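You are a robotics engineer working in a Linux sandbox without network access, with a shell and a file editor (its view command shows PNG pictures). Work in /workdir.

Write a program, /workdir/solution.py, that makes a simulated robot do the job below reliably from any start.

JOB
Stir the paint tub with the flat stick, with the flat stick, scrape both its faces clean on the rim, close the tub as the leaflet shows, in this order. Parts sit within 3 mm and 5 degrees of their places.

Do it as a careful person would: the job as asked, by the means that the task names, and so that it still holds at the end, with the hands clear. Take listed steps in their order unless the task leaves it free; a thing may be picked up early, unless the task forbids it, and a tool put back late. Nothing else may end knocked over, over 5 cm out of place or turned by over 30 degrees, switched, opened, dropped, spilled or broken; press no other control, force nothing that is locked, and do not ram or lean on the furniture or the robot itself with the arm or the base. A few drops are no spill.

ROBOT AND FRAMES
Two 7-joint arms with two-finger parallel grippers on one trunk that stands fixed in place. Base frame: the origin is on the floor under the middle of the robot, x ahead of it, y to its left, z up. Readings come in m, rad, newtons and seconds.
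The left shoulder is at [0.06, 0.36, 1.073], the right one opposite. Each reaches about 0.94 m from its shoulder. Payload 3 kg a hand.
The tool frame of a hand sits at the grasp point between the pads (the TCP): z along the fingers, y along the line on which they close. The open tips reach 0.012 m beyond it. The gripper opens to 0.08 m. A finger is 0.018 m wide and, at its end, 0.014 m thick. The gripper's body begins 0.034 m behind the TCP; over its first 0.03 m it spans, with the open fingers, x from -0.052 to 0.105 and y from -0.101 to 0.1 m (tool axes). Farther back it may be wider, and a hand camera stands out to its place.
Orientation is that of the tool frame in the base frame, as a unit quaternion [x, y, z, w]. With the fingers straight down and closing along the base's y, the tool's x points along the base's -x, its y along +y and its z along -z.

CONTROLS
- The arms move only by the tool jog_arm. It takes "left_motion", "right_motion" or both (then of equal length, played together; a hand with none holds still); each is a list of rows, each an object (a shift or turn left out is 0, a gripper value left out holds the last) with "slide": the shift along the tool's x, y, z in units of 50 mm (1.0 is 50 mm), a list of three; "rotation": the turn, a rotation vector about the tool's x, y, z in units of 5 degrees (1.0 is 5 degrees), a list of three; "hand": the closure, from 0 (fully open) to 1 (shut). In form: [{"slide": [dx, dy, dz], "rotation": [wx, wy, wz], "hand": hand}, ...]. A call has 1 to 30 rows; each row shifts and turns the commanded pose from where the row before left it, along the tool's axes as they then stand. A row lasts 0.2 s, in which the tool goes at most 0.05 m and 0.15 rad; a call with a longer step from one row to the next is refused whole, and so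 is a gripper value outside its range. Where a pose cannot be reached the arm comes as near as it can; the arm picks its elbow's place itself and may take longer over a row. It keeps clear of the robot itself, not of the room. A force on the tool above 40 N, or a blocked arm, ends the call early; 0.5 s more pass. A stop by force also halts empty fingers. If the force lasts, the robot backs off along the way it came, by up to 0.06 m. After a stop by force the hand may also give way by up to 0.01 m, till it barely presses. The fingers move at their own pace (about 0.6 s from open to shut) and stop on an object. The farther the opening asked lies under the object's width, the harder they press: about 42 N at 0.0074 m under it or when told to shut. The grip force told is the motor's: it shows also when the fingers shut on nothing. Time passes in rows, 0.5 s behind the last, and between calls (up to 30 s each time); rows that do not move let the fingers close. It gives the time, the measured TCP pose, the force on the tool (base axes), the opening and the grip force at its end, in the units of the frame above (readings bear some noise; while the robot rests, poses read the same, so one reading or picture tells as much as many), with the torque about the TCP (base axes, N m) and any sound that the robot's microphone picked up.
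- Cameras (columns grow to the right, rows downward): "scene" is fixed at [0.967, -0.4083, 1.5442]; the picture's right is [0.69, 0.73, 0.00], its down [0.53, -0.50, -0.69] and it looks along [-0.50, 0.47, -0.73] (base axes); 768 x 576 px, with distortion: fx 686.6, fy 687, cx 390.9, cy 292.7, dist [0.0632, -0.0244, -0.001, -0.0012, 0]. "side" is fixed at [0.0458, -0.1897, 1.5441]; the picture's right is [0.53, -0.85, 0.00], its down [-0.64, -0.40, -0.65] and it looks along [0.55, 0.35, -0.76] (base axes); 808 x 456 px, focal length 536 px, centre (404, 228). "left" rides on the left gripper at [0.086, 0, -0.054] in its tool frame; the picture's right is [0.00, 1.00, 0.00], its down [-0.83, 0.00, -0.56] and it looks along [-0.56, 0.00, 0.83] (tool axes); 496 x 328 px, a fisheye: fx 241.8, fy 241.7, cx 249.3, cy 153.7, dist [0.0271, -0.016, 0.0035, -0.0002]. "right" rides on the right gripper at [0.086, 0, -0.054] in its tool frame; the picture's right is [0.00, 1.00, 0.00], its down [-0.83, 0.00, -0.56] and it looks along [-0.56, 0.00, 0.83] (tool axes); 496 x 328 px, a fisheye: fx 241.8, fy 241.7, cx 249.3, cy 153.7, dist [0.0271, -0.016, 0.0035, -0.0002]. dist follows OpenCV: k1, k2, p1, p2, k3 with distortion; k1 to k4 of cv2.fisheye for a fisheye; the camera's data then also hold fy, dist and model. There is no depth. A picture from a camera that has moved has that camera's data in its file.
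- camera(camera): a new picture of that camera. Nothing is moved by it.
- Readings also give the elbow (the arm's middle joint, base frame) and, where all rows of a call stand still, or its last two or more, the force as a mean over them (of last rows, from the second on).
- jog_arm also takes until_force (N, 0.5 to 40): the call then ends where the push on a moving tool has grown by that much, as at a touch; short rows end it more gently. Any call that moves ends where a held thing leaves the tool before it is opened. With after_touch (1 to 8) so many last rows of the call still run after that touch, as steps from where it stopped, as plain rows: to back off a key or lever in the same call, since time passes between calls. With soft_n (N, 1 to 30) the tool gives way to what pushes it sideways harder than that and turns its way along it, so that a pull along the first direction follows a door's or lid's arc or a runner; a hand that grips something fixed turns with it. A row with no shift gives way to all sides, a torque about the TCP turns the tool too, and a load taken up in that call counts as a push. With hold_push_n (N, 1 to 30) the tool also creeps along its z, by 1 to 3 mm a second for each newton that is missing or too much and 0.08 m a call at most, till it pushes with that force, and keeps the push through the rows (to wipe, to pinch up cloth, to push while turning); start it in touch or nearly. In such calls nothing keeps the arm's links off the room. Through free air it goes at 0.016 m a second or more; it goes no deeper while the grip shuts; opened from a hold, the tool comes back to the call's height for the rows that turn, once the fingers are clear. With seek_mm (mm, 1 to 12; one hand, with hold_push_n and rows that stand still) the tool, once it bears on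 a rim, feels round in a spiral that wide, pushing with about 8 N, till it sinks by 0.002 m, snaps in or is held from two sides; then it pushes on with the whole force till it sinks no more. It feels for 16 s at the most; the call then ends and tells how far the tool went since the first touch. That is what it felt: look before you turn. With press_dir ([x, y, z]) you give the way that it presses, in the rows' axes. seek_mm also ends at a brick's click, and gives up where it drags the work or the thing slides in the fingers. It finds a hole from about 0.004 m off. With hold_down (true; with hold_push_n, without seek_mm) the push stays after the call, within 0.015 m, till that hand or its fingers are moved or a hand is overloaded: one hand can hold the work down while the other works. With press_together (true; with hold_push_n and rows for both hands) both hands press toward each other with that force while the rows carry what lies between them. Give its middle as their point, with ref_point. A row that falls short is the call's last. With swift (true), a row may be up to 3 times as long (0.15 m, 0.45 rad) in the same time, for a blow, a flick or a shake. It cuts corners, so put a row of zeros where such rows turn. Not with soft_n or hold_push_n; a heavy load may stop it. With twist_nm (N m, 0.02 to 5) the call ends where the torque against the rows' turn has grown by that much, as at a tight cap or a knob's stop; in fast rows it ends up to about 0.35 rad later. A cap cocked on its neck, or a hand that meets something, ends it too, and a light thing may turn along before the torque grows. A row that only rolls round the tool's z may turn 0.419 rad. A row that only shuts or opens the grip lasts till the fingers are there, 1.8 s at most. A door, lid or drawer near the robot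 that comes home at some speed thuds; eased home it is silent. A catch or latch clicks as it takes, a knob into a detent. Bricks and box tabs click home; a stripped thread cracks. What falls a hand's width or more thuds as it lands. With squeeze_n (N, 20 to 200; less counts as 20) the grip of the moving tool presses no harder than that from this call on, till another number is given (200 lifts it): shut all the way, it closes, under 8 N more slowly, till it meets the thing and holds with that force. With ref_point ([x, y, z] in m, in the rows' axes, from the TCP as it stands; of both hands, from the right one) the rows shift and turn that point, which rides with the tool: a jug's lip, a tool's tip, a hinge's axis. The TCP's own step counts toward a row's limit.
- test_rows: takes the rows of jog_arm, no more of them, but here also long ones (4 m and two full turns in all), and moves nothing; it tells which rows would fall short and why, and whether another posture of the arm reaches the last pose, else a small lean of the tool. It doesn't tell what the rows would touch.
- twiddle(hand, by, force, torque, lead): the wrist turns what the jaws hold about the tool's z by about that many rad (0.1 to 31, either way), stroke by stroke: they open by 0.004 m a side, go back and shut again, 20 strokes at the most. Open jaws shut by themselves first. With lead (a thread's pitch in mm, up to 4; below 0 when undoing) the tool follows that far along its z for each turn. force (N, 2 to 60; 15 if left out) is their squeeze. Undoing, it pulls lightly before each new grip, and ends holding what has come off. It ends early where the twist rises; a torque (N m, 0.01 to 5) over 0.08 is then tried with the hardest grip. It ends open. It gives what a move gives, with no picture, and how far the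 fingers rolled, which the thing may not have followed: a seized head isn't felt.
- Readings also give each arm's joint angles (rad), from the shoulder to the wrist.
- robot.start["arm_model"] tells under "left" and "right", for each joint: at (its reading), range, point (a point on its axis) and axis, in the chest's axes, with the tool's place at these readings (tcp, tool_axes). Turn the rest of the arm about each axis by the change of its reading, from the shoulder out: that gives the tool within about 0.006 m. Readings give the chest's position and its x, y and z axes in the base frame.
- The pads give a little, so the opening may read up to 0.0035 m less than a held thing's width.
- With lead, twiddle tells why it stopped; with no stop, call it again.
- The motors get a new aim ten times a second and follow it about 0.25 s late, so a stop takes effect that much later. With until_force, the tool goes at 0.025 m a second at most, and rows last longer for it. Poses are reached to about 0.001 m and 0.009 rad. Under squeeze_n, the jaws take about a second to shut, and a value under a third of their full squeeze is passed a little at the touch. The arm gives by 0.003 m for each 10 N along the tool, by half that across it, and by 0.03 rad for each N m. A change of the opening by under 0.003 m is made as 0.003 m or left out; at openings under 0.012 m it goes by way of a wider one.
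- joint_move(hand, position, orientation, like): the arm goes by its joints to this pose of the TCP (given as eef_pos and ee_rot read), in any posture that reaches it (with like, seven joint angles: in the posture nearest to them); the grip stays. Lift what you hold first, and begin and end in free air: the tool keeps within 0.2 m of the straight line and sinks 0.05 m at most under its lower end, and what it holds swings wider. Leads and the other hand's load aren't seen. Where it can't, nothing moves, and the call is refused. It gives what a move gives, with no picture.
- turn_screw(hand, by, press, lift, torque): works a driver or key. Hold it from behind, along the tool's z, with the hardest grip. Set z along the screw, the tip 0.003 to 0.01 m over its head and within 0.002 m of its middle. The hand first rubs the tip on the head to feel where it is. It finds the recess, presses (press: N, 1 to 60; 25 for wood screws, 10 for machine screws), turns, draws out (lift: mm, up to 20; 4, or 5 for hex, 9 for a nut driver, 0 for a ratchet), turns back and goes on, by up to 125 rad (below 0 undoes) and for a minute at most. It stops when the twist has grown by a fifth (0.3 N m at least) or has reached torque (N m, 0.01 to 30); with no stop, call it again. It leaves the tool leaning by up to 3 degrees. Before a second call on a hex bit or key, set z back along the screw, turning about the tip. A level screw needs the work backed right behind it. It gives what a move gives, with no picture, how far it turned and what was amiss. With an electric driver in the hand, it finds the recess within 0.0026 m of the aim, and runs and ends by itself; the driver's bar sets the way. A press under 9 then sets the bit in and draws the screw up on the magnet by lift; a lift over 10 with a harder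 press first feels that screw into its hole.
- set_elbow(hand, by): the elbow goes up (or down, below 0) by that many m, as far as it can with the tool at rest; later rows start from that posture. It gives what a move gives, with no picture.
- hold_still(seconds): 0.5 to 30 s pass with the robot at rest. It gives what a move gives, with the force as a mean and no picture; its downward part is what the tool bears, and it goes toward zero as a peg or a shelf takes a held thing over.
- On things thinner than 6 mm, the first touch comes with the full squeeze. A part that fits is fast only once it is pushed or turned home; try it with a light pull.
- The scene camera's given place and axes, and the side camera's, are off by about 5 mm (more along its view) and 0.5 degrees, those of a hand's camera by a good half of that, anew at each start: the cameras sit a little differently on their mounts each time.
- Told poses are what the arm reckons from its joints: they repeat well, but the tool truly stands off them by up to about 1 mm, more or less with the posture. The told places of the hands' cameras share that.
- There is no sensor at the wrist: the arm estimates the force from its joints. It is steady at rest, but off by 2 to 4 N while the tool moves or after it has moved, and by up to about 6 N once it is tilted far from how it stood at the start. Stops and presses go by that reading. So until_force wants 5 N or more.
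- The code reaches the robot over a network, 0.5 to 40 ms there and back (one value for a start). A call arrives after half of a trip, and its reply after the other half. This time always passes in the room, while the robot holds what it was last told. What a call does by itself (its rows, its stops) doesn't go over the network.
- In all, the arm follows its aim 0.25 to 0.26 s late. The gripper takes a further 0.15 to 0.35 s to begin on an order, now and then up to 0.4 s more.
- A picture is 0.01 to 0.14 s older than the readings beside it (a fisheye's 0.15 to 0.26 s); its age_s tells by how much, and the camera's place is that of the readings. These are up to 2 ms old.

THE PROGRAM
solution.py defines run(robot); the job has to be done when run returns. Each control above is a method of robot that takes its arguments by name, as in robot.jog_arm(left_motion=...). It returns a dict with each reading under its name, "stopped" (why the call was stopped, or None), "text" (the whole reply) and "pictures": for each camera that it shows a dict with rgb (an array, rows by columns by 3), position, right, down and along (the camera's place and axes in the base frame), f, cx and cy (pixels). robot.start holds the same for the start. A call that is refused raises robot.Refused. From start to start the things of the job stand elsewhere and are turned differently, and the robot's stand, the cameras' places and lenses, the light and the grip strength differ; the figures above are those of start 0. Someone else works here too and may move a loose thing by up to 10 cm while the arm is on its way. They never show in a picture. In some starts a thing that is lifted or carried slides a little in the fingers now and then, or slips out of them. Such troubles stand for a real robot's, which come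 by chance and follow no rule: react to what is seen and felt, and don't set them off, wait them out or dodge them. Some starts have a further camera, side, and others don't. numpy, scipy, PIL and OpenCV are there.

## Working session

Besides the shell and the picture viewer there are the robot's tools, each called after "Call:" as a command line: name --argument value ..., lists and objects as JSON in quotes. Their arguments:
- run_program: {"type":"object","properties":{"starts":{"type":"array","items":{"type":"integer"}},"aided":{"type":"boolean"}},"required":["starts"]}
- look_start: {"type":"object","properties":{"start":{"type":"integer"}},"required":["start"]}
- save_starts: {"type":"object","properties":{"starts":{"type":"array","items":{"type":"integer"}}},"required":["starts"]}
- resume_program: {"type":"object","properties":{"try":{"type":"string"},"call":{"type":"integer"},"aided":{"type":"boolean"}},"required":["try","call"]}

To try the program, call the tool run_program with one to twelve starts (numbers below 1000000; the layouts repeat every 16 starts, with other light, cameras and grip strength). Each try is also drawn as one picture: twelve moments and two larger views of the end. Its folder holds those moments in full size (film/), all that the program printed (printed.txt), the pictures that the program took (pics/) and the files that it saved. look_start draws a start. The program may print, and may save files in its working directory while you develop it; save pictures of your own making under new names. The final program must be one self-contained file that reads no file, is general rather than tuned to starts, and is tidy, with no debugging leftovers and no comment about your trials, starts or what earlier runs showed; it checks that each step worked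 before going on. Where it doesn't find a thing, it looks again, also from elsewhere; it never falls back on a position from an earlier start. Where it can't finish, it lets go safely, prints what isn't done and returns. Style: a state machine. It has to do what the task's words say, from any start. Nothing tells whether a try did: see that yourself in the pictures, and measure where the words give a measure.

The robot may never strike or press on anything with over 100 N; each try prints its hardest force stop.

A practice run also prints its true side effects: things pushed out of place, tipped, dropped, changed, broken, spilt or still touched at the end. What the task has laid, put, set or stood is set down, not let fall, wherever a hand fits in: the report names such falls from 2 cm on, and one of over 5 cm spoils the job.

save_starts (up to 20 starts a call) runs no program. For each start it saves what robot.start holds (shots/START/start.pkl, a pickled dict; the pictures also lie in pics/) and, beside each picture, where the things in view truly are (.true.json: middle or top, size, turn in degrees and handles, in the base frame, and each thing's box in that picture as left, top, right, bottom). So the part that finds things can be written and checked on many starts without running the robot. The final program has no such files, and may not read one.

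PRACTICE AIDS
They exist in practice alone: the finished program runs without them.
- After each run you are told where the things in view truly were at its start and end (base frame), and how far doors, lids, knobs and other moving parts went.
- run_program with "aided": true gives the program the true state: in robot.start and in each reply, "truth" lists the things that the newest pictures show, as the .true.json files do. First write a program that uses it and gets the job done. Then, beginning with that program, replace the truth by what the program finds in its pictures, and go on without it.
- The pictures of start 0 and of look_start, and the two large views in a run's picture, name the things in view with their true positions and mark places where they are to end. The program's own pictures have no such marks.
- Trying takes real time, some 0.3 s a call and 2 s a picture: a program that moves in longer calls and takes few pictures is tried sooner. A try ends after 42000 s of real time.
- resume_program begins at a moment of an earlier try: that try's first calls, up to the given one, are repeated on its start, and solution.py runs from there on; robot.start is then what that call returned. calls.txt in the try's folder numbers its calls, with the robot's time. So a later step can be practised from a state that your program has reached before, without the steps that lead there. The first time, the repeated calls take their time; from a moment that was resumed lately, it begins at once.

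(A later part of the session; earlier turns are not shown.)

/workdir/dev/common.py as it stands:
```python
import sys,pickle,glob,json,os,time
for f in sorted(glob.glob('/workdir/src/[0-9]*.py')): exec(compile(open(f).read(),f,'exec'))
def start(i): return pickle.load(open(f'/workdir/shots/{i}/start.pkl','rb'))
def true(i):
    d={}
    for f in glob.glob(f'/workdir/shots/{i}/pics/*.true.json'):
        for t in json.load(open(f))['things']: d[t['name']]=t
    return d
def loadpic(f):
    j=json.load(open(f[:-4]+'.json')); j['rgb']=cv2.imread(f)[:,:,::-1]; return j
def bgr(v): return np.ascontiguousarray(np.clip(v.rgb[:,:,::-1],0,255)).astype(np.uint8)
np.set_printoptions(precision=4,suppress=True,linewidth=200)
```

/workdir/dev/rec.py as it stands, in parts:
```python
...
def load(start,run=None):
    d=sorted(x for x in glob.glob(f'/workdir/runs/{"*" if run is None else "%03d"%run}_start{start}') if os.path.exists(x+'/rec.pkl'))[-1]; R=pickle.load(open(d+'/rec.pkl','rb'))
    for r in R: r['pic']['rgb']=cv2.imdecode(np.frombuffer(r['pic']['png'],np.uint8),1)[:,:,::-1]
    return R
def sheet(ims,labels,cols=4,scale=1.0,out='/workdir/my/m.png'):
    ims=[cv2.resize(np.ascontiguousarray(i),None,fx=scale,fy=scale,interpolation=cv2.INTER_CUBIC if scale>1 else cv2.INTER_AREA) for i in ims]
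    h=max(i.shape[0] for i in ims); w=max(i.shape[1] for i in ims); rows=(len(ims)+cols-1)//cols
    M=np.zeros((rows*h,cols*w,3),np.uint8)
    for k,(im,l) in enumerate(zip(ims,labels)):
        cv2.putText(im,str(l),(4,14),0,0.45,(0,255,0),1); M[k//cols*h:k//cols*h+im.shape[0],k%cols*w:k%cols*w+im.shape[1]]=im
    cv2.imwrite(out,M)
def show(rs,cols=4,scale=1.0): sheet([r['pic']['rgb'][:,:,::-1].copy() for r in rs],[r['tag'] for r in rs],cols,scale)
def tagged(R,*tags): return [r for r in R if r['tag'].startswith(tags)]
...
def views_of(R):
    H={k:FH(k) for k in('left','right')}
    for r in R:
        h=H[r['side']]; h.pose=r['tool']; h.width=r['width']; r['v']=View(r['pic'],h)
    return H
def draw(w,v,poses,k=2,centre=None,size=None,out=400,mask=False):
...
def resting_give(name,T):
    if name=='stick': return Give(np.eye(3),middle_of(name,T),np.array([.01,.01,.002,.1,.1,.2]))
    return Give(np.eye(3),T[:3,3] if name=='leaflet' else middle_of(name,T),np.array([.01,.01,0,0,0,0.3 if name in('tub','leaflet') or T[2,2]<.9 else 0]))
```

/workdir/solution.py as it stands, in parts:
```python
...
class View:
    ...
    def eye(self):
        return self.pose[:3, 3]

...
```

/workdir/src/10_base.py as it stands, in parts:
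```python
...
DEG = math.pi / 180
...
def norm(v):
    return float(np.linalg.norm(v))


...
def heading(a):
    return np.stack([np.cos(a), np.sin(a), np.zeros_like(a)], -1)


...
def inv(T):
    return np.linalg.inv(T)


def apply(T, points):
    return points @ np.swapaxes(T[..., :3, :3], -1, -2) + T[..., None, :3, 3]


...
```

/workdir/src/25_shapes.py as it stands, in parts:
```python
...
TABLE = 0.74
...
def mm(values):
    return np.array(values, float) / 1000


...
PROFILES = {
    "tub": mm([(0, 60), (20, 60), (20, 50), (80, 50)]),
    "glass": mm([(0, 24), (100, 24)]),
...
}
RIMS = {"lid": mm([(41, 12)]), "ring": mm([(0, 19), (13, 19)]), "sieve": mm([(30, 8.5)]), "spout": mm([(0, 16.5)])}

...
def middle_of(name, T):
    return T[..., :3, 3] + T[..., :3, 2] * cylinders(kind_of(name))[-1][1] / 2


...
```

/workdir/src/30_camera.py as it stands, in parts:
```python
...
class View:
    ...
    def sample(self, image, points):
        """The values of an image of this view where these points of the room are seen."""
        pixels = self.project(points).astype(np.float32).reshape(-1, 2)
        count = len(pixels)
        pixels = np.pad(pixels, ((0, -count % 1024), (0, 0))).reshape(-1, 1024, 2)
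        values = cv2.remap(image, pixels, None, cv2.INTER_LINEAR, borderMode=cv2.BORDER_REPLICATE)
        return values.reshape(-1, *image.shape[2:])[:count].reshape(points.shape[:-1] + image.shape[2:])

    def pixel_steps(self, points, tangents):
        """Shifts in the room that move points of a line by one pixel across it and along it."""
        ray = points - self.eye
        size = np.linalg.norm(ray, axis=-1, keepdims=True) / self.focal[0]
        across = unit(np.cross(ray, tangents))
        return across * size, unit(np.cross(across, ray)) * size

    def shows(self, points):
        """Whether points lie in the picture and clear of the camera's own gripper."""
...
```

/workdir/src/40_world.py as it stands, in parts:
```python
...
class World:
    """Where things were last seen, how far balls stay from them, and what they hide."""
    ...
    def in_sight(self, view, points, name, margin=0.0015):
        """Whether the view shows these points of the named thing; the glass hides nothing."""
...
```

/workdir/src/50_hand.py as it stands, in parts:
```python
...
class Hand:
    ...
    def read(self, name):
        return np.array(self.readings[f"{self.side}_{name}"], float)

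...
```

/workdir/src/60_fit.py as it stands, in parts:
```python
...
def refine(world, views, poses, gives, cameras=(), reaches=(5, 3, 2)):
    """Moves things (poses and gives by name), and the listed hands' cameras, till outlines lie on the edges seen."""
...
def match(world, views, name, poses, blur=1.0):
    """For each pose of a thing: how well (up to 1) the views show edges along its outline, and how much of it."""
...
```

View /workdir/start0/pics/000_scene.png

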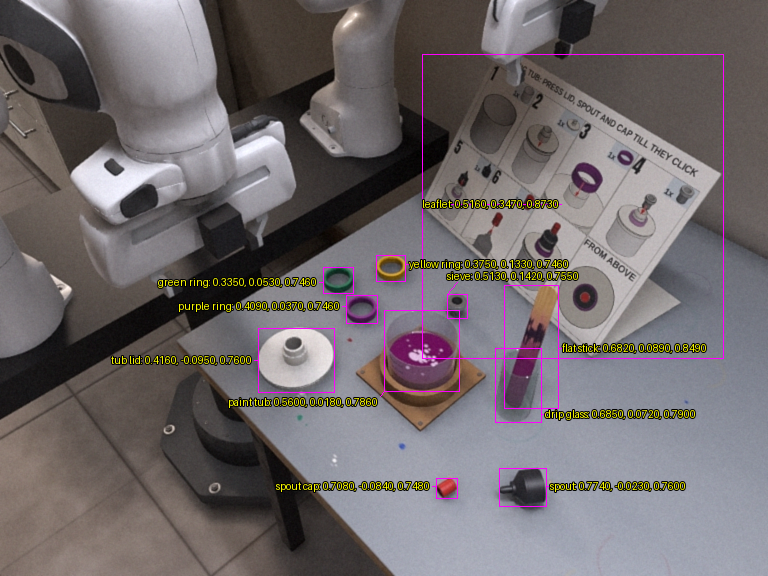

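```bash
cd /workdir && cat > /tmp/a.py <<'E'
exec(open('/workdir/dev/rec.py').read())
R=load(20)
print([(i,r['tag']) for i,r in enumerate(R)])
show(tagged(R,'high','tub'),cols=4)
E
python3 /tmp/a.py; grep -A17 -E "^(paint tub|tub lid|purple ring|sieve|spout|spout cap|leaflet)$" my/truth.txt | cut -c1-75 | awk '{print}' | head -130
```

```text
[(0, 'high'), (1, 'high'), (2, 'high'), (3, 'high'), (4, 'tub'), (5, 'tub'), (6, 'tub'), (7, 'tub'), (8, 'tub'), (9, 'tub'), (10, 'tub'), (11, 'tub'), (12, 'inspect stick'), (13, 'inspect stick'), (14, 'again stick'), (15, 'again stick'), (16, 'held stick'), (17, 'paint'), (18, 'held stick'), (19, 'held stick'), (20, 'held stick'), (21, 'held stick'), (22, 'face -1'), (23, 'inspect glass'), (24, 'held stick'), (25, 'released stick'), (26, 'again lid'), (27, 'again lid'), (28, 'held lid'), (29, 'held lid'), (30, 'held lid'), (31, 'released lid'), (32, 'again ring'), (33, 'again ring'), (34, 'held ring'), (35, 'held ring'), (36, 'held ring'), (37, 'released ring'), (38, 'again sieve'), (39, 'again sieve'), (40, 'held sieve'), (41, 'held sieve'), (42, 'held sieve'), (43, 'released sieve'), (44, 'again spout'), (45, 'again spout'), (46, 'held spout'), (47, 'held spout'), (48, 'held spout'), (49, 'released spout'), (50, 'inspect cap'), (51, 'again cap'), (52, 'again cap'), (53, 'held cap'), (54, 'held cap'), (55, 'held cap'), (56, 'released cap')]
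leaflet
   0 [0.516, 0.347, 0.873] [0.42, 0.193, 0.265] -9.0 0 [0.74, 1.005] 
   1 [0.451, 0.318, 0.873] [0.42, 0.193, 0.265] 5.0 0 [0.74, 1.005] 
   2 [0.674, 0.381, 0.873] [0.42, 0.193, 0.265] 12.0 0 [0.74, 1.005] 
   3 [0.458, 0.345, 0.873] [0.42, 0.193, 0.265] -5.0 0 [0.74, 1.005] 
   4 [0.591, 0.434, 0.873] [0.42, 0.193, 0.265] 1.0 0 [0.74, 1.005] 
   5 [0.558, 0.335, 0.873] [0.42, 0.193, 0.265] 15.0 0 [0.74, 1.005] 
   6 [0.564, 0.309, 0.873] [0.42, 0.193, 0.265] 2.0 0 [0.74, 1.005] 
   7 [0.563, 0.429, 0.873] [0.42, 0.193, 0.265] 2.0 0 [0.74, 1.005] 
   8 [0.662, 0.435, 0.873] [0.42, 0.193, 0.265] 12.0 0 [0.74, 1.005] 
   9 [0.57, 0.342, 0.873] [0.42, 0.193, 0.265] -9.0 0 [0.74, 1.005] 
   10 [0.542, 0.373, 0.873] [0.42, 0.193, 0.265] 1.0 0 [0.74, 1.005] 
   11 [0.484, 0.329, 0.873] [0.42, 0.193, 0.265] 7.0 0 [0.74, 1.005] 
   12 [0.496, 0.338, 0.873] [0.42, 0.193, 0.265] 6.0 0 [0.74, 1.005] 
   13 [0.663, 0.347, 0.873] [0.42, 0.193, 0.265] 6.0 0 [0.74, 1.005] 
   14 [0.65, 0.322, 0.873] [0.42, 0.193, 0.265] 2.0 0 [0.74, 1.005] 
   15 [0.656, 0.319, 0.873] [0.42, 0.193, 0.265] 5.0 0 [0.74, 1.005] 
paint tub
   0 [0.56, 0.018, 0.786] [0.1, 0.1, 0.08] 0.0 0 [0.746, 0.826] 
   1 [0.51, 0.018, 0.786] [0.1, 0.1, 0.08] 0.0 0 [0.746, 0.826] 
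   2 [0.66, 0.068, 0.786] [0.1, 0.1, 0.08] 0.0 0 [0.746, 0.826] 
   3 [0.51, 0.018, 0.786] [0.1, 0.1, 0.08] 0.0 0 [0.746, 0.826] 
   4 [0.61, 0.118, 0.786] [0.1, 0.1, 0.08] 0.0 0 [0.746, 0.826] 
   5 [0.51, 0.018, 0.786] [0.1, 0.1, 0.08] 0.0 0 [0.746, 0.826] 
   6 [0.61, 0.018, 0.786] [0.1, 0.1, 0.08] 0.0 0 [0.746, 0.826] 
   7 [0.56, 0.118, 0.786] [0.1, 0.1, 0.08] 0.0 0 [0.746, 0.826] 
   8 [0.66, 0.118, 0.786] [0.1, 0.1, 0.08] 0.0 0 [0.746, 0.826] 
   9 [0.51, 0.018, 0.786] [0.1, 0.1, 0.08] 0.0 0 [0.746, 0.826] 
   10 [0.56, 0.068, 0.786] [0.1, 0.1, 0.08] 0.0 0 [0.746, 0.826] 
   11 [0.51, 0.018, 0.786] [0.1, 0.1, 0.08] 0.0 0 [0.746, 0.826] 
   12 [0.51, 0.018, 0.786] [0.1, 0.1, 0.08] 0.0 0 [0.746, 0.826] 
   13 [0.66, 0.068, 0.786] [0.1, 0.1, 0.08] 0.0 0 [0.746, 0.826] 
   14 [0.61, 0.018, 0.786] [0.1, 0.1, 0.08] 0.0 0 [0.746, 0.826] 
   15 [0.61, 0.018, 0.786] [0.1, 0.1, 0.08] 0.0 0 [0.746, 0.826] 
purple ring
   0 [0.409, 0.037, 0.746] [0.048, 0.048, 0.013] 7.0 0 [0.74, 0.753] 
   1 [0.426, 0.146, 0.746] [0.048, 0.048, 0.013] 44.0 0 [0.74, 0.753] 
   2 [0.779, -0.059, 0.746] [0.048, 0.048, 0.013] 153.0 0 [0.74, 0.753] 
   3 [0.617, 0.128, 0.746] [0.048, 0.048, 0.013] 34.0 0 [0.74, 0.753] 
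   4 [0.549, 0.231, 0.746] [0.048, 0.048, 0.013] 130.0 0 [0.74, 0.753] 
   5 [0.389, -0.043, 0.746] [0.048, 0.048, 0.013] 96.0 0 [0.74, 0.753] 
   6 [0.473, 0.012, 0.746] [0.048, 0.048, 0.013] -171.0 0 [0.74, 0.753] 
   7 [0.469, 0.233, 0.746] [0.048, 0.048, 0.013] 56.0 0 [0.74, 0.753] 
   8 [0.562, 0.223, 0.746] [0.048, 0.048, 0.013] 123.0 0 [0.74, 0.753] 
   9 [0.57, 0.148, 0.746] [0.048, 0.048, 0.013] -111.0 0 [0.74, 0.753] 
   10 [0.38, -0.001, 0.746] [0.048, 0.048, 0.013] -44.0 0 [0.74, 0.753] 
   11 [0.301, -0.042, 0.746] [0.048, 0.048, 0.013] -152.0 0 [0.74, 0.753] 
   12 [0.402, 0.149, 0.746] [0.048, 0.048, 0.013] 20.0 0 [0.74, 0.753] 
   13 [0.554, 0.121, 0.746] [0.048, 0.048, 0.013] -108.0 0 [0.74, 0.753] 
   14 [0.609, -0.091, 0.746] [0.048, 0.048, 0.013] -41.0 0 [0.74, 0.753] 
   15 [0.676, -0.119, 0.746] [0.048, 0.048, 0.013] -98.0 0 [0.74, 0.753] 
sieve
   0 [0.513, 0.142, 0.755] [0.03, 0.03, 0.03] -89.0 0 [0.74, 0.77] 
   1 [0.66, -0.087, 0.755] [0.03, 0.03, 0.03] -91.0 0 [0.74, 0.77] 
   2 [0.667, -0.057, 0.755] [0.03, 0.03, 0.03] -94.0 0 [0.74, 0.77] 
   3 [0.808, 0.065, 0.755] [0.03, 0.03, 0.03] -97.0 0 [0.74, 0.77] 
   4 [0.615, 0.002, 0.755] [0.03, 0.03, 0.03] -155.0 0 [0.74, 0.77] 
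   5 [0.735, 0.012, 0.755] [0.03, 0.03, 0.03] 51.0 0 [0.74, 0.77] 
   6 [0.549, 0.163, 0.755] [0.03, 0.03, 0.03] -96.0 0 [0.74, 0.77] 
   7 [0.568, 0.242, 0.755] [0.03, 0.03, 0.03] 176.0 0 [0.74, 0.77] 
   8 [0.817, 0.046, 0.755] [0.03, 0.03, 0.03] -10.0 0 [0.74, 0.77] 
   9 [0.466, 0.178, 0.755] [0.03, 0.03, 0.03] 77.0 0 [0.74, 0.77] 
   10 [0.855, -0.011, 0.755] [0.03, 0.03, 0.03] -138.0 0 [0.74, 0.77] 
   11 [0.77, 0.108, 0.755] [0.03, 0.03, 0.03] 110.0 0 [0.74, 0.77] 
   12 [0.405, 0.037, 0.755] [0.03, 0.03, 0.03] -106.0 0 [0.74, 0.77] 
   13 [0.736, -0.098, 0.755] [0.03, 0.03, 0.03] -30.0 0 [0.74, 0.77] 
   14 [0.54, 0.14, 0.755] [0.03, 0.03, 0.03] -167.0 0 [0.74, 0.77] 
   15 [0.504, 0.026, 0.755] [0.03, 0.03, 0.03] -6.0 0 [0.74, 0.77] 
spout
   0 [0.774, -0.023, 0.76] [0.041, 0.041, 0.051] -125.0 90 [0.74, 0.781] 
   1 [0.807, -0.066, 0.76] [0.041, 0.041, 0.051] 177.0 90 [0.74, 0.781] 
   2 [0.511, 0.087, 0.76] [0.041, 0.041, 0.051] 61.0 90 [0.74, 0.781] 
   3 [0.543, -0.126, 0.76] [0.041, 0.041, 0.051] 156.0 90 [0.74, 0.781] 
   4 [0.81, 0.01, 0.76] [0.041, 0.041, 0.051] -135.0 90 [0.74, 0.781] 
   5 [0.816, -0.049, 0.76] [0.041, 0.041, 0.051] -123.0 90 [0.74, 0.781] 
   6 [0.778, -0.113, 0.76] [0.041, 0.041, 0.051] 31.0 90 [0.74, 0.781] 
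   7 [0.641, 0.248, 0.76] [0.041, 0.041, 0.051] -46.0 90 [0.74, 0.781] 
   8 [0.695, 0.206, 0.76] [0.041, 0.041, 0.051] -159.0 90 [0.74, 0.781] 
   9 [0.707, -0.015, 0.76] [0.041, 0.041, 0.051] -72.0 90 [0.74, 0.781] 
   10 [0.738, -0.067, 0.76] [0.041, 0.041, 0.051] 26.0 90 [0.74, 0.781] 
   11 [0.559, 0.124, 0.756] [0.041, 0.041, 0.051] 87.0 121 [0.723, 0.789] 
   12 [0.78, 0.045, 0.76] [0.041, 0.041, 0.051] -32.0 90 [0.74, 0.781] 
   13 [0.842, 0.02, 0.76] [0.041, 0.041, 0.051] 36.0 90 [0.74, 0.781] 
   14 [0.704, -0.089, 0.76] [0.041, 0.041, 0.051] -75.0 90 [0.74, 0.781] 
   15 [0.656, 0.142, 0.76] [0.041, 0.041, 0.051] -153.0 90 [0.74, 0.781] 
spout cap
   0 [0.708, -0.084, 0.748] [0.017, 0.017, 0.021] 80.0 90 [0.74, 0.757] 
   1 [0.773, 0.062, 0.748] [0.017, 0.017, 0.021] 60.0 90 [0.74, 0.757] 
   2 [0.545, 0.163, 0.748] [0.017, 0.017, 0.021] -99.0 90 [0.74, 0.757] 
   3 [0.729, -0.057, 0.748] [0.017, 0.017, 0.021] -135.0 90 [0.74, 0.757] 
   4 [0.575, -0.062, 0.748] [0.017, 0.017, 0.021] -178.0 90 [0.74, 0.757] 
   5 [0.428, 0.114, 0.748] [0.017, 0.017, 0.021] 17.0 90 [0.74, 0.757] 
   6 [0.775, 0.164, 0.748] [0.017, 0.017, 0.021] 142.0 90 [0.74, 0.757] 
   7 [0.575, -0.042, 0.748] [0.017, 0.017, 0.021] -149.0 90 [0.74, 0.757] 
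   8 [0.698, -0.044, 0.748] [0.017, 0.017, 0.021] 19.0 90 [0.74, 0.757] 
   9 [0.65, -0.033, 0.748] [0.017, 0.017, 0.021] 78.0 90 [0.74, 0.757] 
   10 [0.515, 0.2, 0.748] [0.017, 0.017, 0.021] -147.0 90 [0.74, 0.757] 
   11 [0.622, 0.101, 0.748] [0.017, 0.017, 0.021] 54.0 90 [0.74, 0.757] 
   12 [0.69, 0.062, 0.748] [0.017, 0.017, 0.021] -165.0 90 [0.74, 0.757] 
   13 [0.733, 0.163, 0.748] [0.017, 0.017, 0.021] -138.0 90 [0.74, 0.757] 
   14 [0.541, -0.109, 0.748] [0.017, 0.017, 0.021] -155.0 90 [0.74, 0.757] 
   15 [0.532, 0.128, 0.748] [0.017, 0.017, 0.021] 121.0 90 [0.74, 0.757] 
tub lid
   0 [0.416, -0.095, 0.76] [0.109, 0.109, 0.041] 171.0 0 [0.74, 0.781] 
   1 [0.349, -0.099, 0.76] [0.109, 0.109, 0.041] -83.0 0 [0.74, 0.781] 
   2 [0.466, -0.066, 0.76] [0.109, 0.109, 0.041] 112.0 0 [0.74, 0.781] 
   3 [0.342, -0.081, 0.76] [0.109, 0.109, 0.041] 127.0 0 [0.74, 0.781] 
   4 [0.415, -0.008, 0.76] [0.109, 0.109, 0.041] -122.0 0 [0.74, 0.781] 
   5 [0.529, -0.123, 0.76] [0.109, 0.109, 0.041] 87.0 0 [0.74, 0.781] 
   6 [0.563, -0.122, 0.76] [0.109, 0.109, 0.041] -63.0 0 [0.74, 0.781] 
   7 [0.42, 0.04, 0.76] [0.109, 0.109, 0.041] 0.0 0 [0.74, 0.781] 
   8 [0.565, -0.058, 0.76] [0.109, 0.109, 0.041] 39.0 0 [0.74, 0.781] 
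   9 [0.48, -0.134, 0.76] [0.109, 0.109, 0.041] 92.0 0 [0.74, 0.781] 
   10 [0.547, -0.081, 0.76] [0.109, 0.109, 0.041] -16.0 0 [0.74, 0.781] 
   11 [0.658, -0.124, 0.76] [0.109, 0.109, 0.041] 82.0 0 [0.74, 0.781] 
   12 [0.305, -0.044, 0.76] [0.109, 0.109, 0.041] -1.0 0 [0.74, 0.781] 
   13 [0.497, -0.074, 0.76] [0.109, 0.109, 0.041] 130.0 0 [0.74, 0.781] 
   14 [0.429, -0.098, 0.76] [0.109, 0.109, 0.041] 145.0 0 [0.74, 0.781] 
   15 [0.425, -0.095, 0.76] [0.109, 0.109, 0.041] -127.0 0 [0.74, 0.781] 
yellow ring
```

View /workdir/my/m.png

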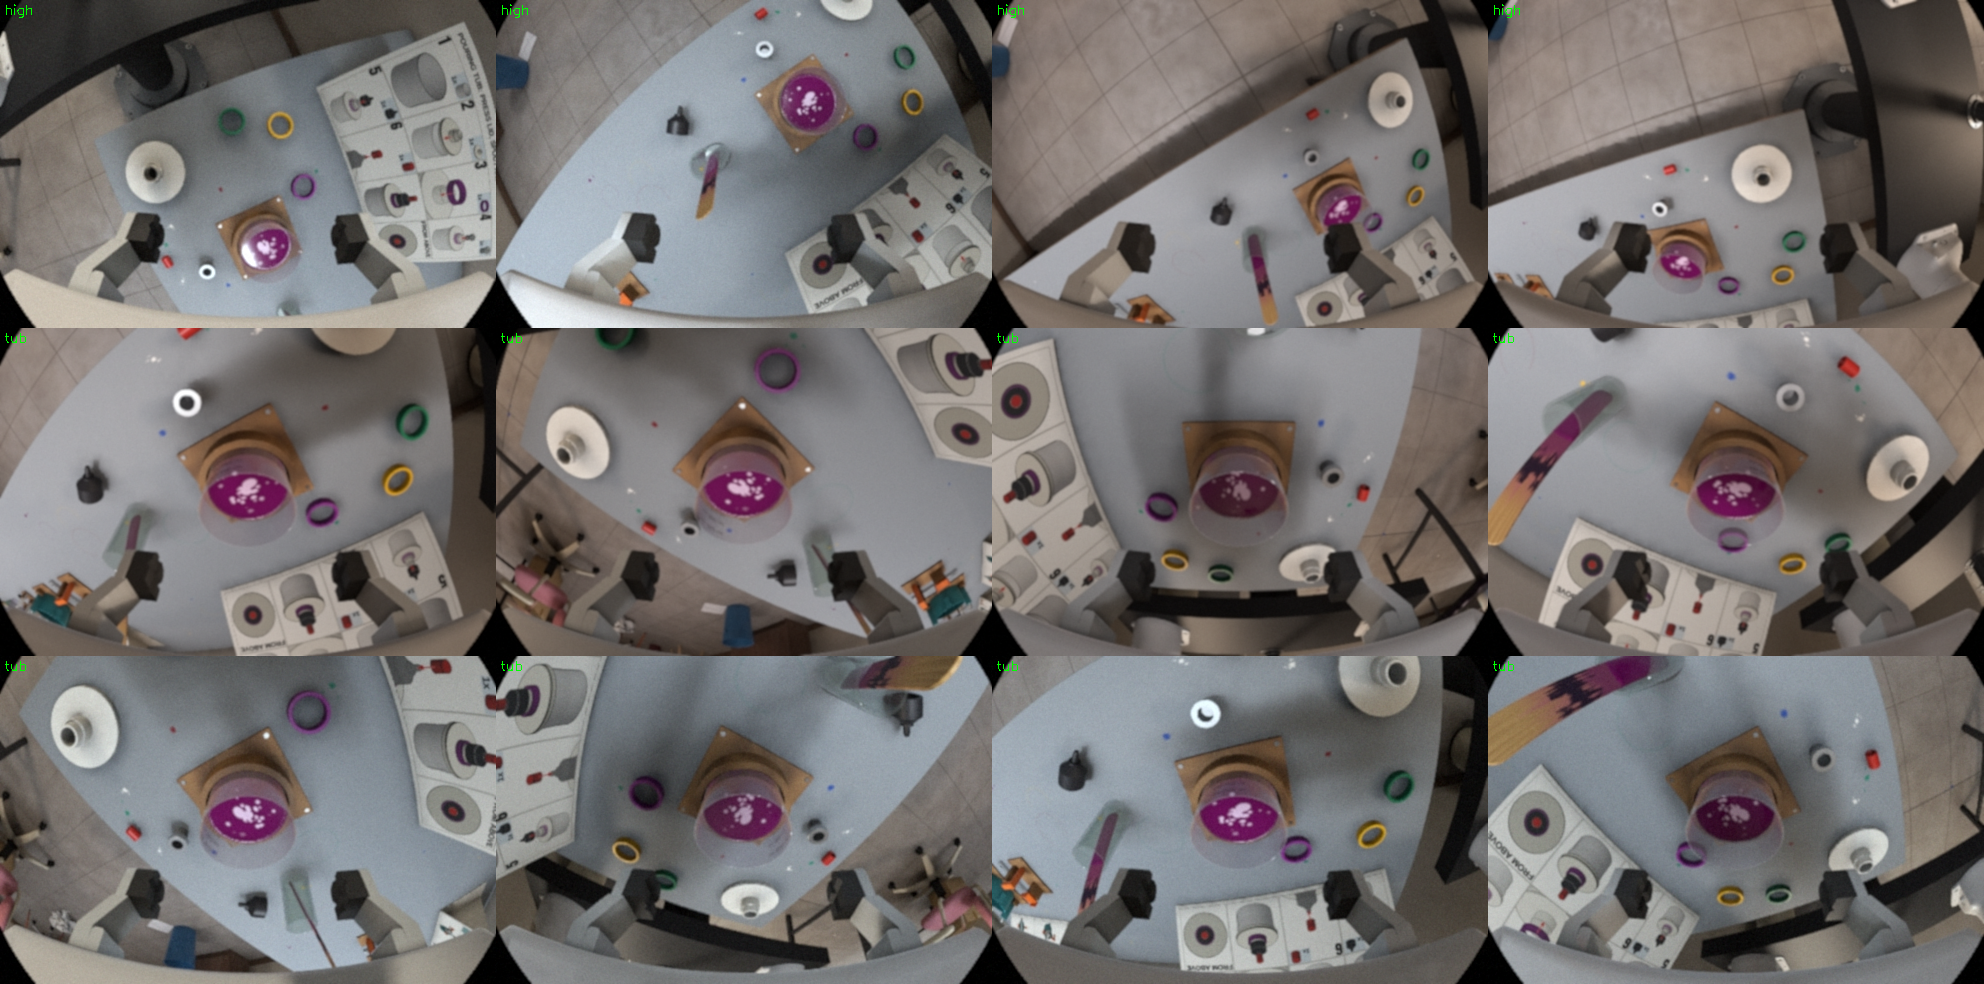

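```bash
cd /workdir && cat > /tmp/a.py <<'E'
exec(open('/workdir/dev/rec.py').read())
ims=[]
for s in (20,17):
    R=load(s); H=views_of(R); rs=tagged(R,'high','tub'); vs=[r['v'] for r in rs]
    w=World(); w.things=dict(rs[-1]['truth'])
    P={k:v for k,v in w.things.items() if k not in('tub','leaflet')}
    for _ in range(2): P=refine(w,vs,P,{k:resting_give(k,v) for k,v in P.items()},cameras=list(H.values()))
    T=w.things['tub']
    for v in vs[4:12:3]:
        ims.append(draw(w,v,{'tub':T},centre=T[:3,3]+0.03*Z,size=0.1,out=640))
sheet(ims,range(len(ims)),cols=3)
E
python3 /tmp/a.py
```

```text
(no output)
```

View /workdir/my/m.png

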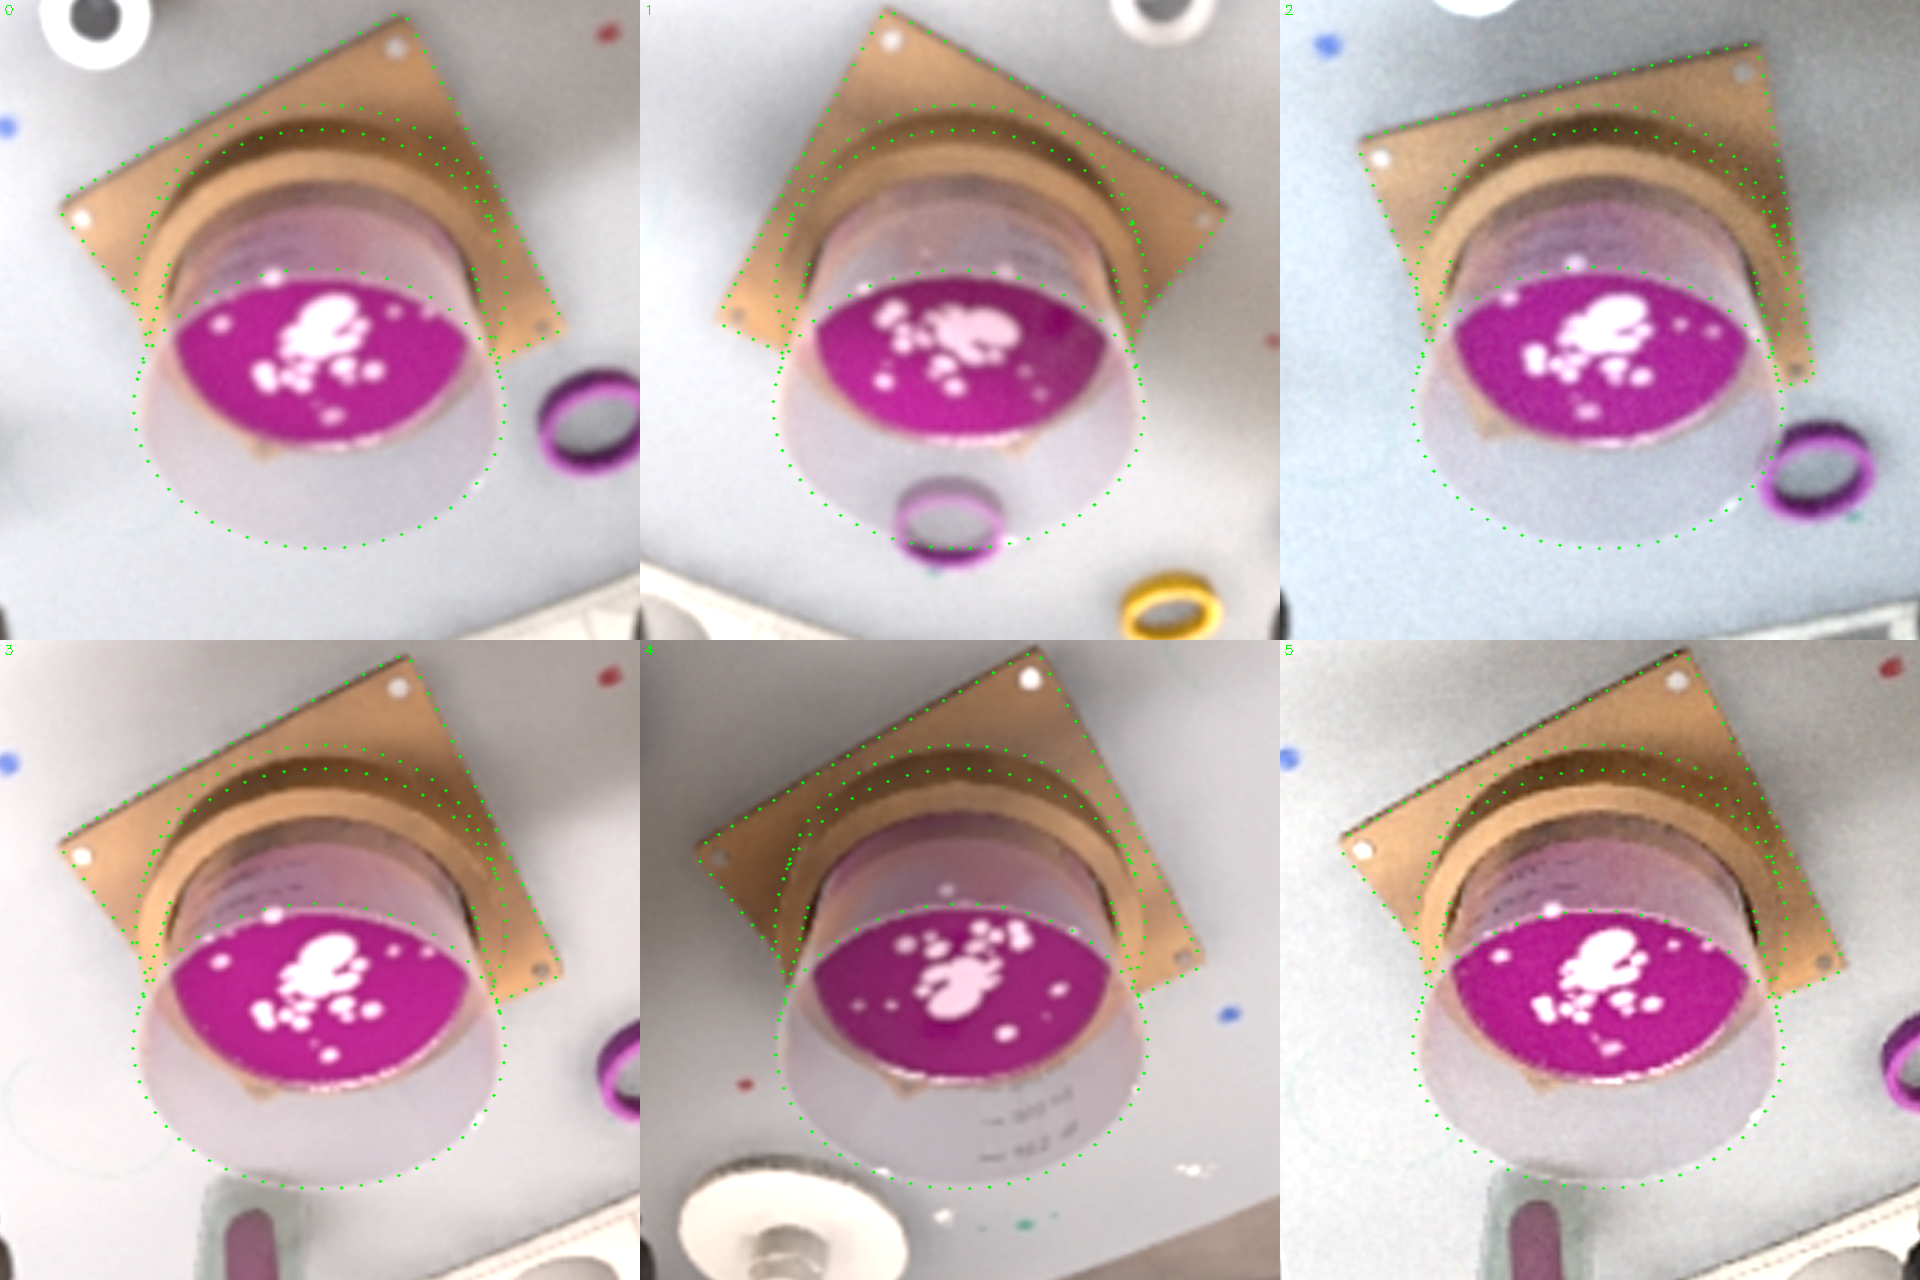

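```bash
cd /workdir && cat >> dev/rec.py <<'E'
def calibrated(s,run=None):
    R=load(s,run); H=views_of(R); rs=tagged(R,'high','tub')[:12]; vs=[r['v'] for r in rs]
    w=World(); w.things=dict(rs[-1]['truth'])
    P={k:v for k,v in w.things.items() if k not in('tub','leaflet')}
    for _ in range(2): P=refine(w,vs,P,{k:resting_give(k,v) for k,v in P.items()},cameras=list(H.values()))
    return R,H,w,vs
def hr_map(views,T,hs,rs,side,w=None,name=None):
    M=np.zeros((len(hs),len(rs))); N=M.copy()
    for v in views:
        e=apply(inv(T),v.eye[None])[0]; a0=math.atan2(e[1],e[0])
        a=a0+side
        out=heading(a); p=rs[None,:,None,None]*out+hs[:,None,None,None]*Z; t=np.broadcast_to(np.cross(Z,out),p.shape)
        p=p@T[:3,:3].T+T[:3,3]; t=t@T[:3,:3].T
        ac,al=v.pixel_steps(p,t); g=np.linalg.norm(v.sample(v.tone,p+0.6*ac)-v.sample(v.tone,p-0.6*ac),axis=-1); ok=v.shows(p)
        M+=(np.minimum(g,0.3)*ok).sum(-1); N+=ok.sum(-1)
    return M/np.maximum(N,1)
E
cat > /tmp/a.py <<'E'
exec(open('/workdir/dev/rec.py').read())
hs=np.arange(-10,86,0.5)/1000; rs=np.arange(40,66,0.25)/1000
A=0;B=0
for s in (17,18,20,21,22):
    R,H,w,vs=calibrated(s); T=w.things['tub']
    A=A+hr_map(vs,T,hs,rs,np.arange(-85,86,10)*DEG); B=B+hr_map(vs,T,hs,rs,np.arange(95,266,10)*DEG)
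for M in (A,B):
    pk=(M==ndimage.maximum_filter(M,5)); idx=np.argwhere(pk); idx=idx[np.argsort(-M[pk])[:10]]
    print([(hs[i]*1000,rs[j]*1000,round(M[i,j],2)) for i,j in idx])
ims=[cv2.applyColorMap((255*(M-M.min())/np.ptp(M)).astype(np.uint8)[::-1],cv2.COLORMAP_JET) for M in (A,B)]
sheet(ims,['near','far'],cols=2,scale=4)
E
python3 /tmp/a.py | sed 's/np.float64//g'
```

```text
[((78.0), (47.25), (1.06)), ((22.0), (47.25), (1.03)), ((26.5), (49.75), (1.03)), ((71.0), (43.75), (0.98)), ((40.5), (47.5), (0.93)), ((25.5), (57.75), (0.9)), ((-2.0), (57.5), (0.87)), ((2.0), (48.25), (0.85)), ((6.5), (50.0), (0.82)), ((51.0), (52.25), (0.74))]
[((35.0), (45.75), (1.35)), ((20.0), (57.75), (0.81)), ((15.5), (62.25), (0.79)), ((-10.0), (54.25), (0.67)), ((-9.0), (50.75), (0.67)), ((-10.0), (49.5), (0.67)), ((-2.5), (54.5), (0.64)), ((0.0), (51.0), (0.61)), ((6.5), (54.0), (0.59)), ((10.0), (53.5), (0.59))]
```

View /workdir/my/m.png

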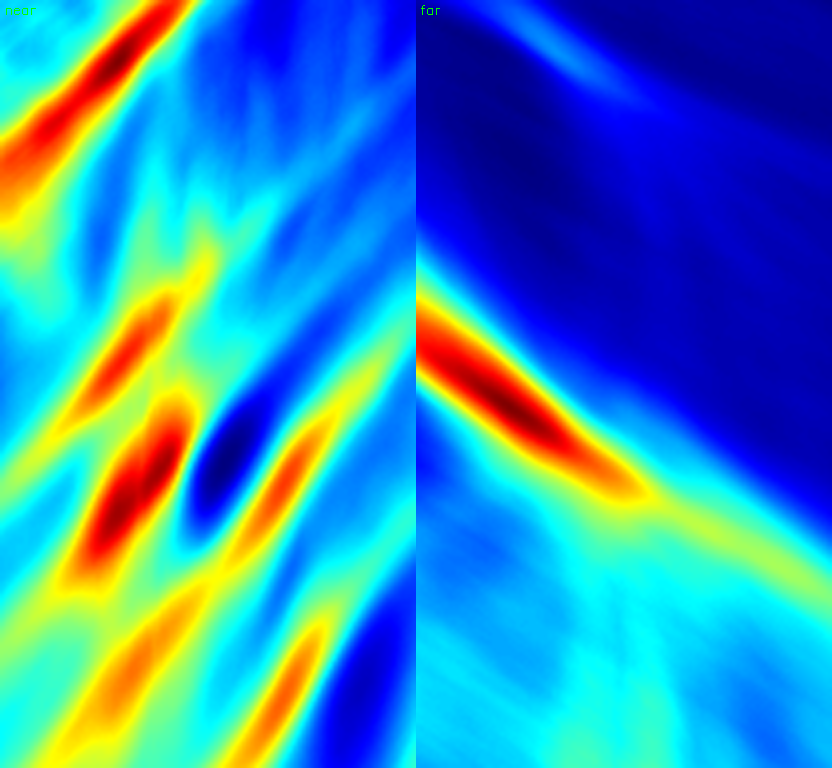

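```bash
cd /workdir && python3 - <<'E'
s=open('src/25_shapes.py').read()
s=s.replace('"tub": mm([(0, 60), (20, 60), (20, 50), (80, 50)]),','"tub": mm([(0, 57.7), (25.5, 57.7), (25.5, 48.5), (80, 48.5)]),')
s=s.replace('RIMS = {"lid"','RIMS = {"tub": mm([(25.5, 49.7)]), "lid"')
open('src/25_shapes.py','w').write(s)
E
cat > /tmp/a.py <<'E'
exec(open('/workdir/dev/rec.py').read())
xs=np.arange(0.2,1.0,0.002); ys=np.arange(-0.3,0.36,0.002)
def grid(h): return np.stack([*np.meshgrid(xs,ys,indexing='ij'),np.full((len(xs),len(ys)),TABLE+h)],-1)
ims=[]
for s in (17,20,22):
    R,H,w,vs=calibrated(s)
    T=w.things['tub']; P=refine(w,vs,{'tub':T},{'tub':resting_give('tub',T)})['tub']; print(s,(P-T)[:3,3]*1000, match(w,vs,'tub',P[None]))
    w.things={k:w.things[k] for k in('tub','leaflet')}
    for vv,h in ((vs[:4],0.01),(vs,0.01),(vs,0.185)):
        G=grid(h); t=time.time()
        st=np.array([np.where(w.in_sight(v,G,'')[...,None],v.sample(v.rgb,G),np.nan) for v in vv])
        m=np.nan_to_num(np.nanmedian(st,0)); ims.append(m[::-1,::-1,::-1].astype(np.uint8).copy()); print(time.time()-t)
sheet(ims,range(9),cols=6,scale=1)
E
python3 /tmp/a.py 2>&1 | grep -v -i warn
```

```text
  m=np.nan_to_num(np.nanmedian(st,0)); ims.append(m[::-1,::-1,::-1].astype(np.uint8).copy()); print(time.time()-t)
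17 [ 0.3255 -0.1183  0.    ] (array([0.6416]), array([11.8291]))
0.9609036445617676
2.144726276397705
1.7950353622436523
20 [0.2074 0.6439 0.    ] (array([0.5942]), array([11.8925]))
0.655977725982666
1.8785181045532227
1.7510008811950684
22 [ 0.173  -0.2583  0.    ] (array([0.5809]), array([11.8252]))
0.7084503173828125
2.0794780254364014
1.7274351119995117
```

View /workdir/my/m.png

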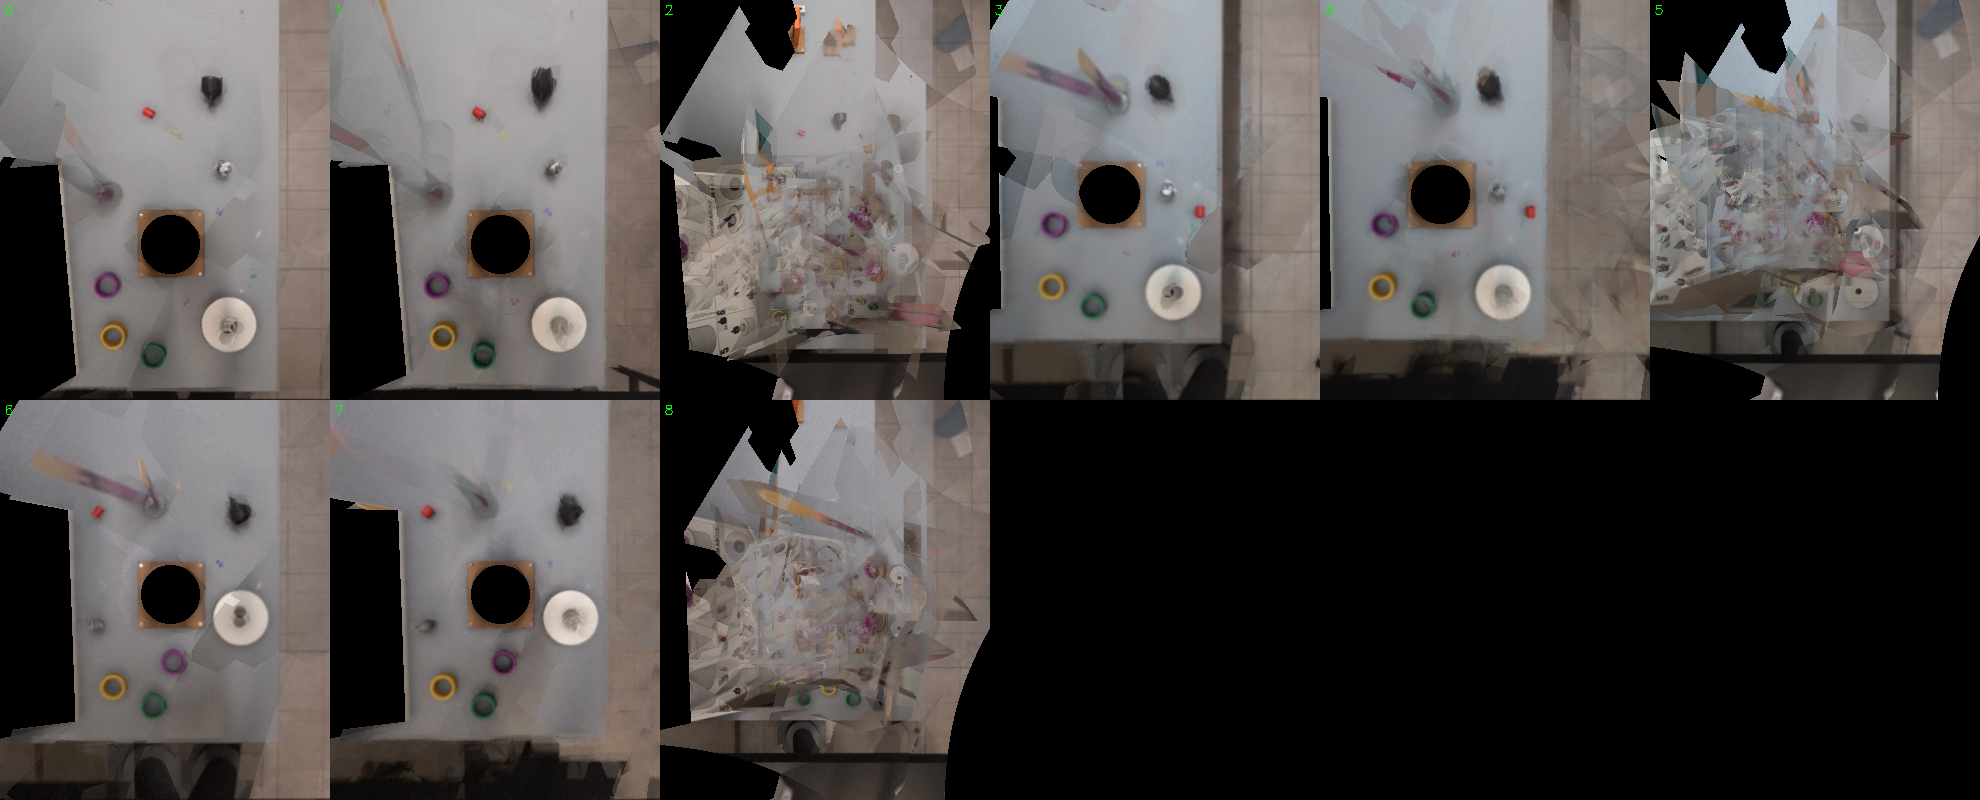

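```bash
cd /workdir && cat > /tmp/a.py <<'E'
exec(open('/workdir/dev/rec.py').read())
ims=[];lab=[]
for s in (17,18,20,21,22):
    R,H,w,vs=calibrated(s)
    for r in tagged(R,'inspect cap')[:1]+tagged(R,'again cap')[:2]+tagged(R,'held cap')[-1:]+tagged(R,'face')[:1]+tagged(R,'inspect stick')[:1]:
        n='cap' if 'cap' in r['tag'] else 'stick'
        T=r['truth'][n] if not r['tag'].startswith('face') else [x for x in R if x['tag']=='held stick' and x['time']<r['time']][-1]
        if isinstance(T,dict): T=r['truth']['stick']
        ims.append(draw(w,r['v'],{},centre=middle_of(n,T),size=0.022 if n=='cap' else 0.12,out=300)); lab.append(f"{s} {r['tag']}")
sheet(ims,lab,cols=6)
E
python3 /tmp/a.py 2>&1 | grep -v -i warn
```

```text
(no output)
```

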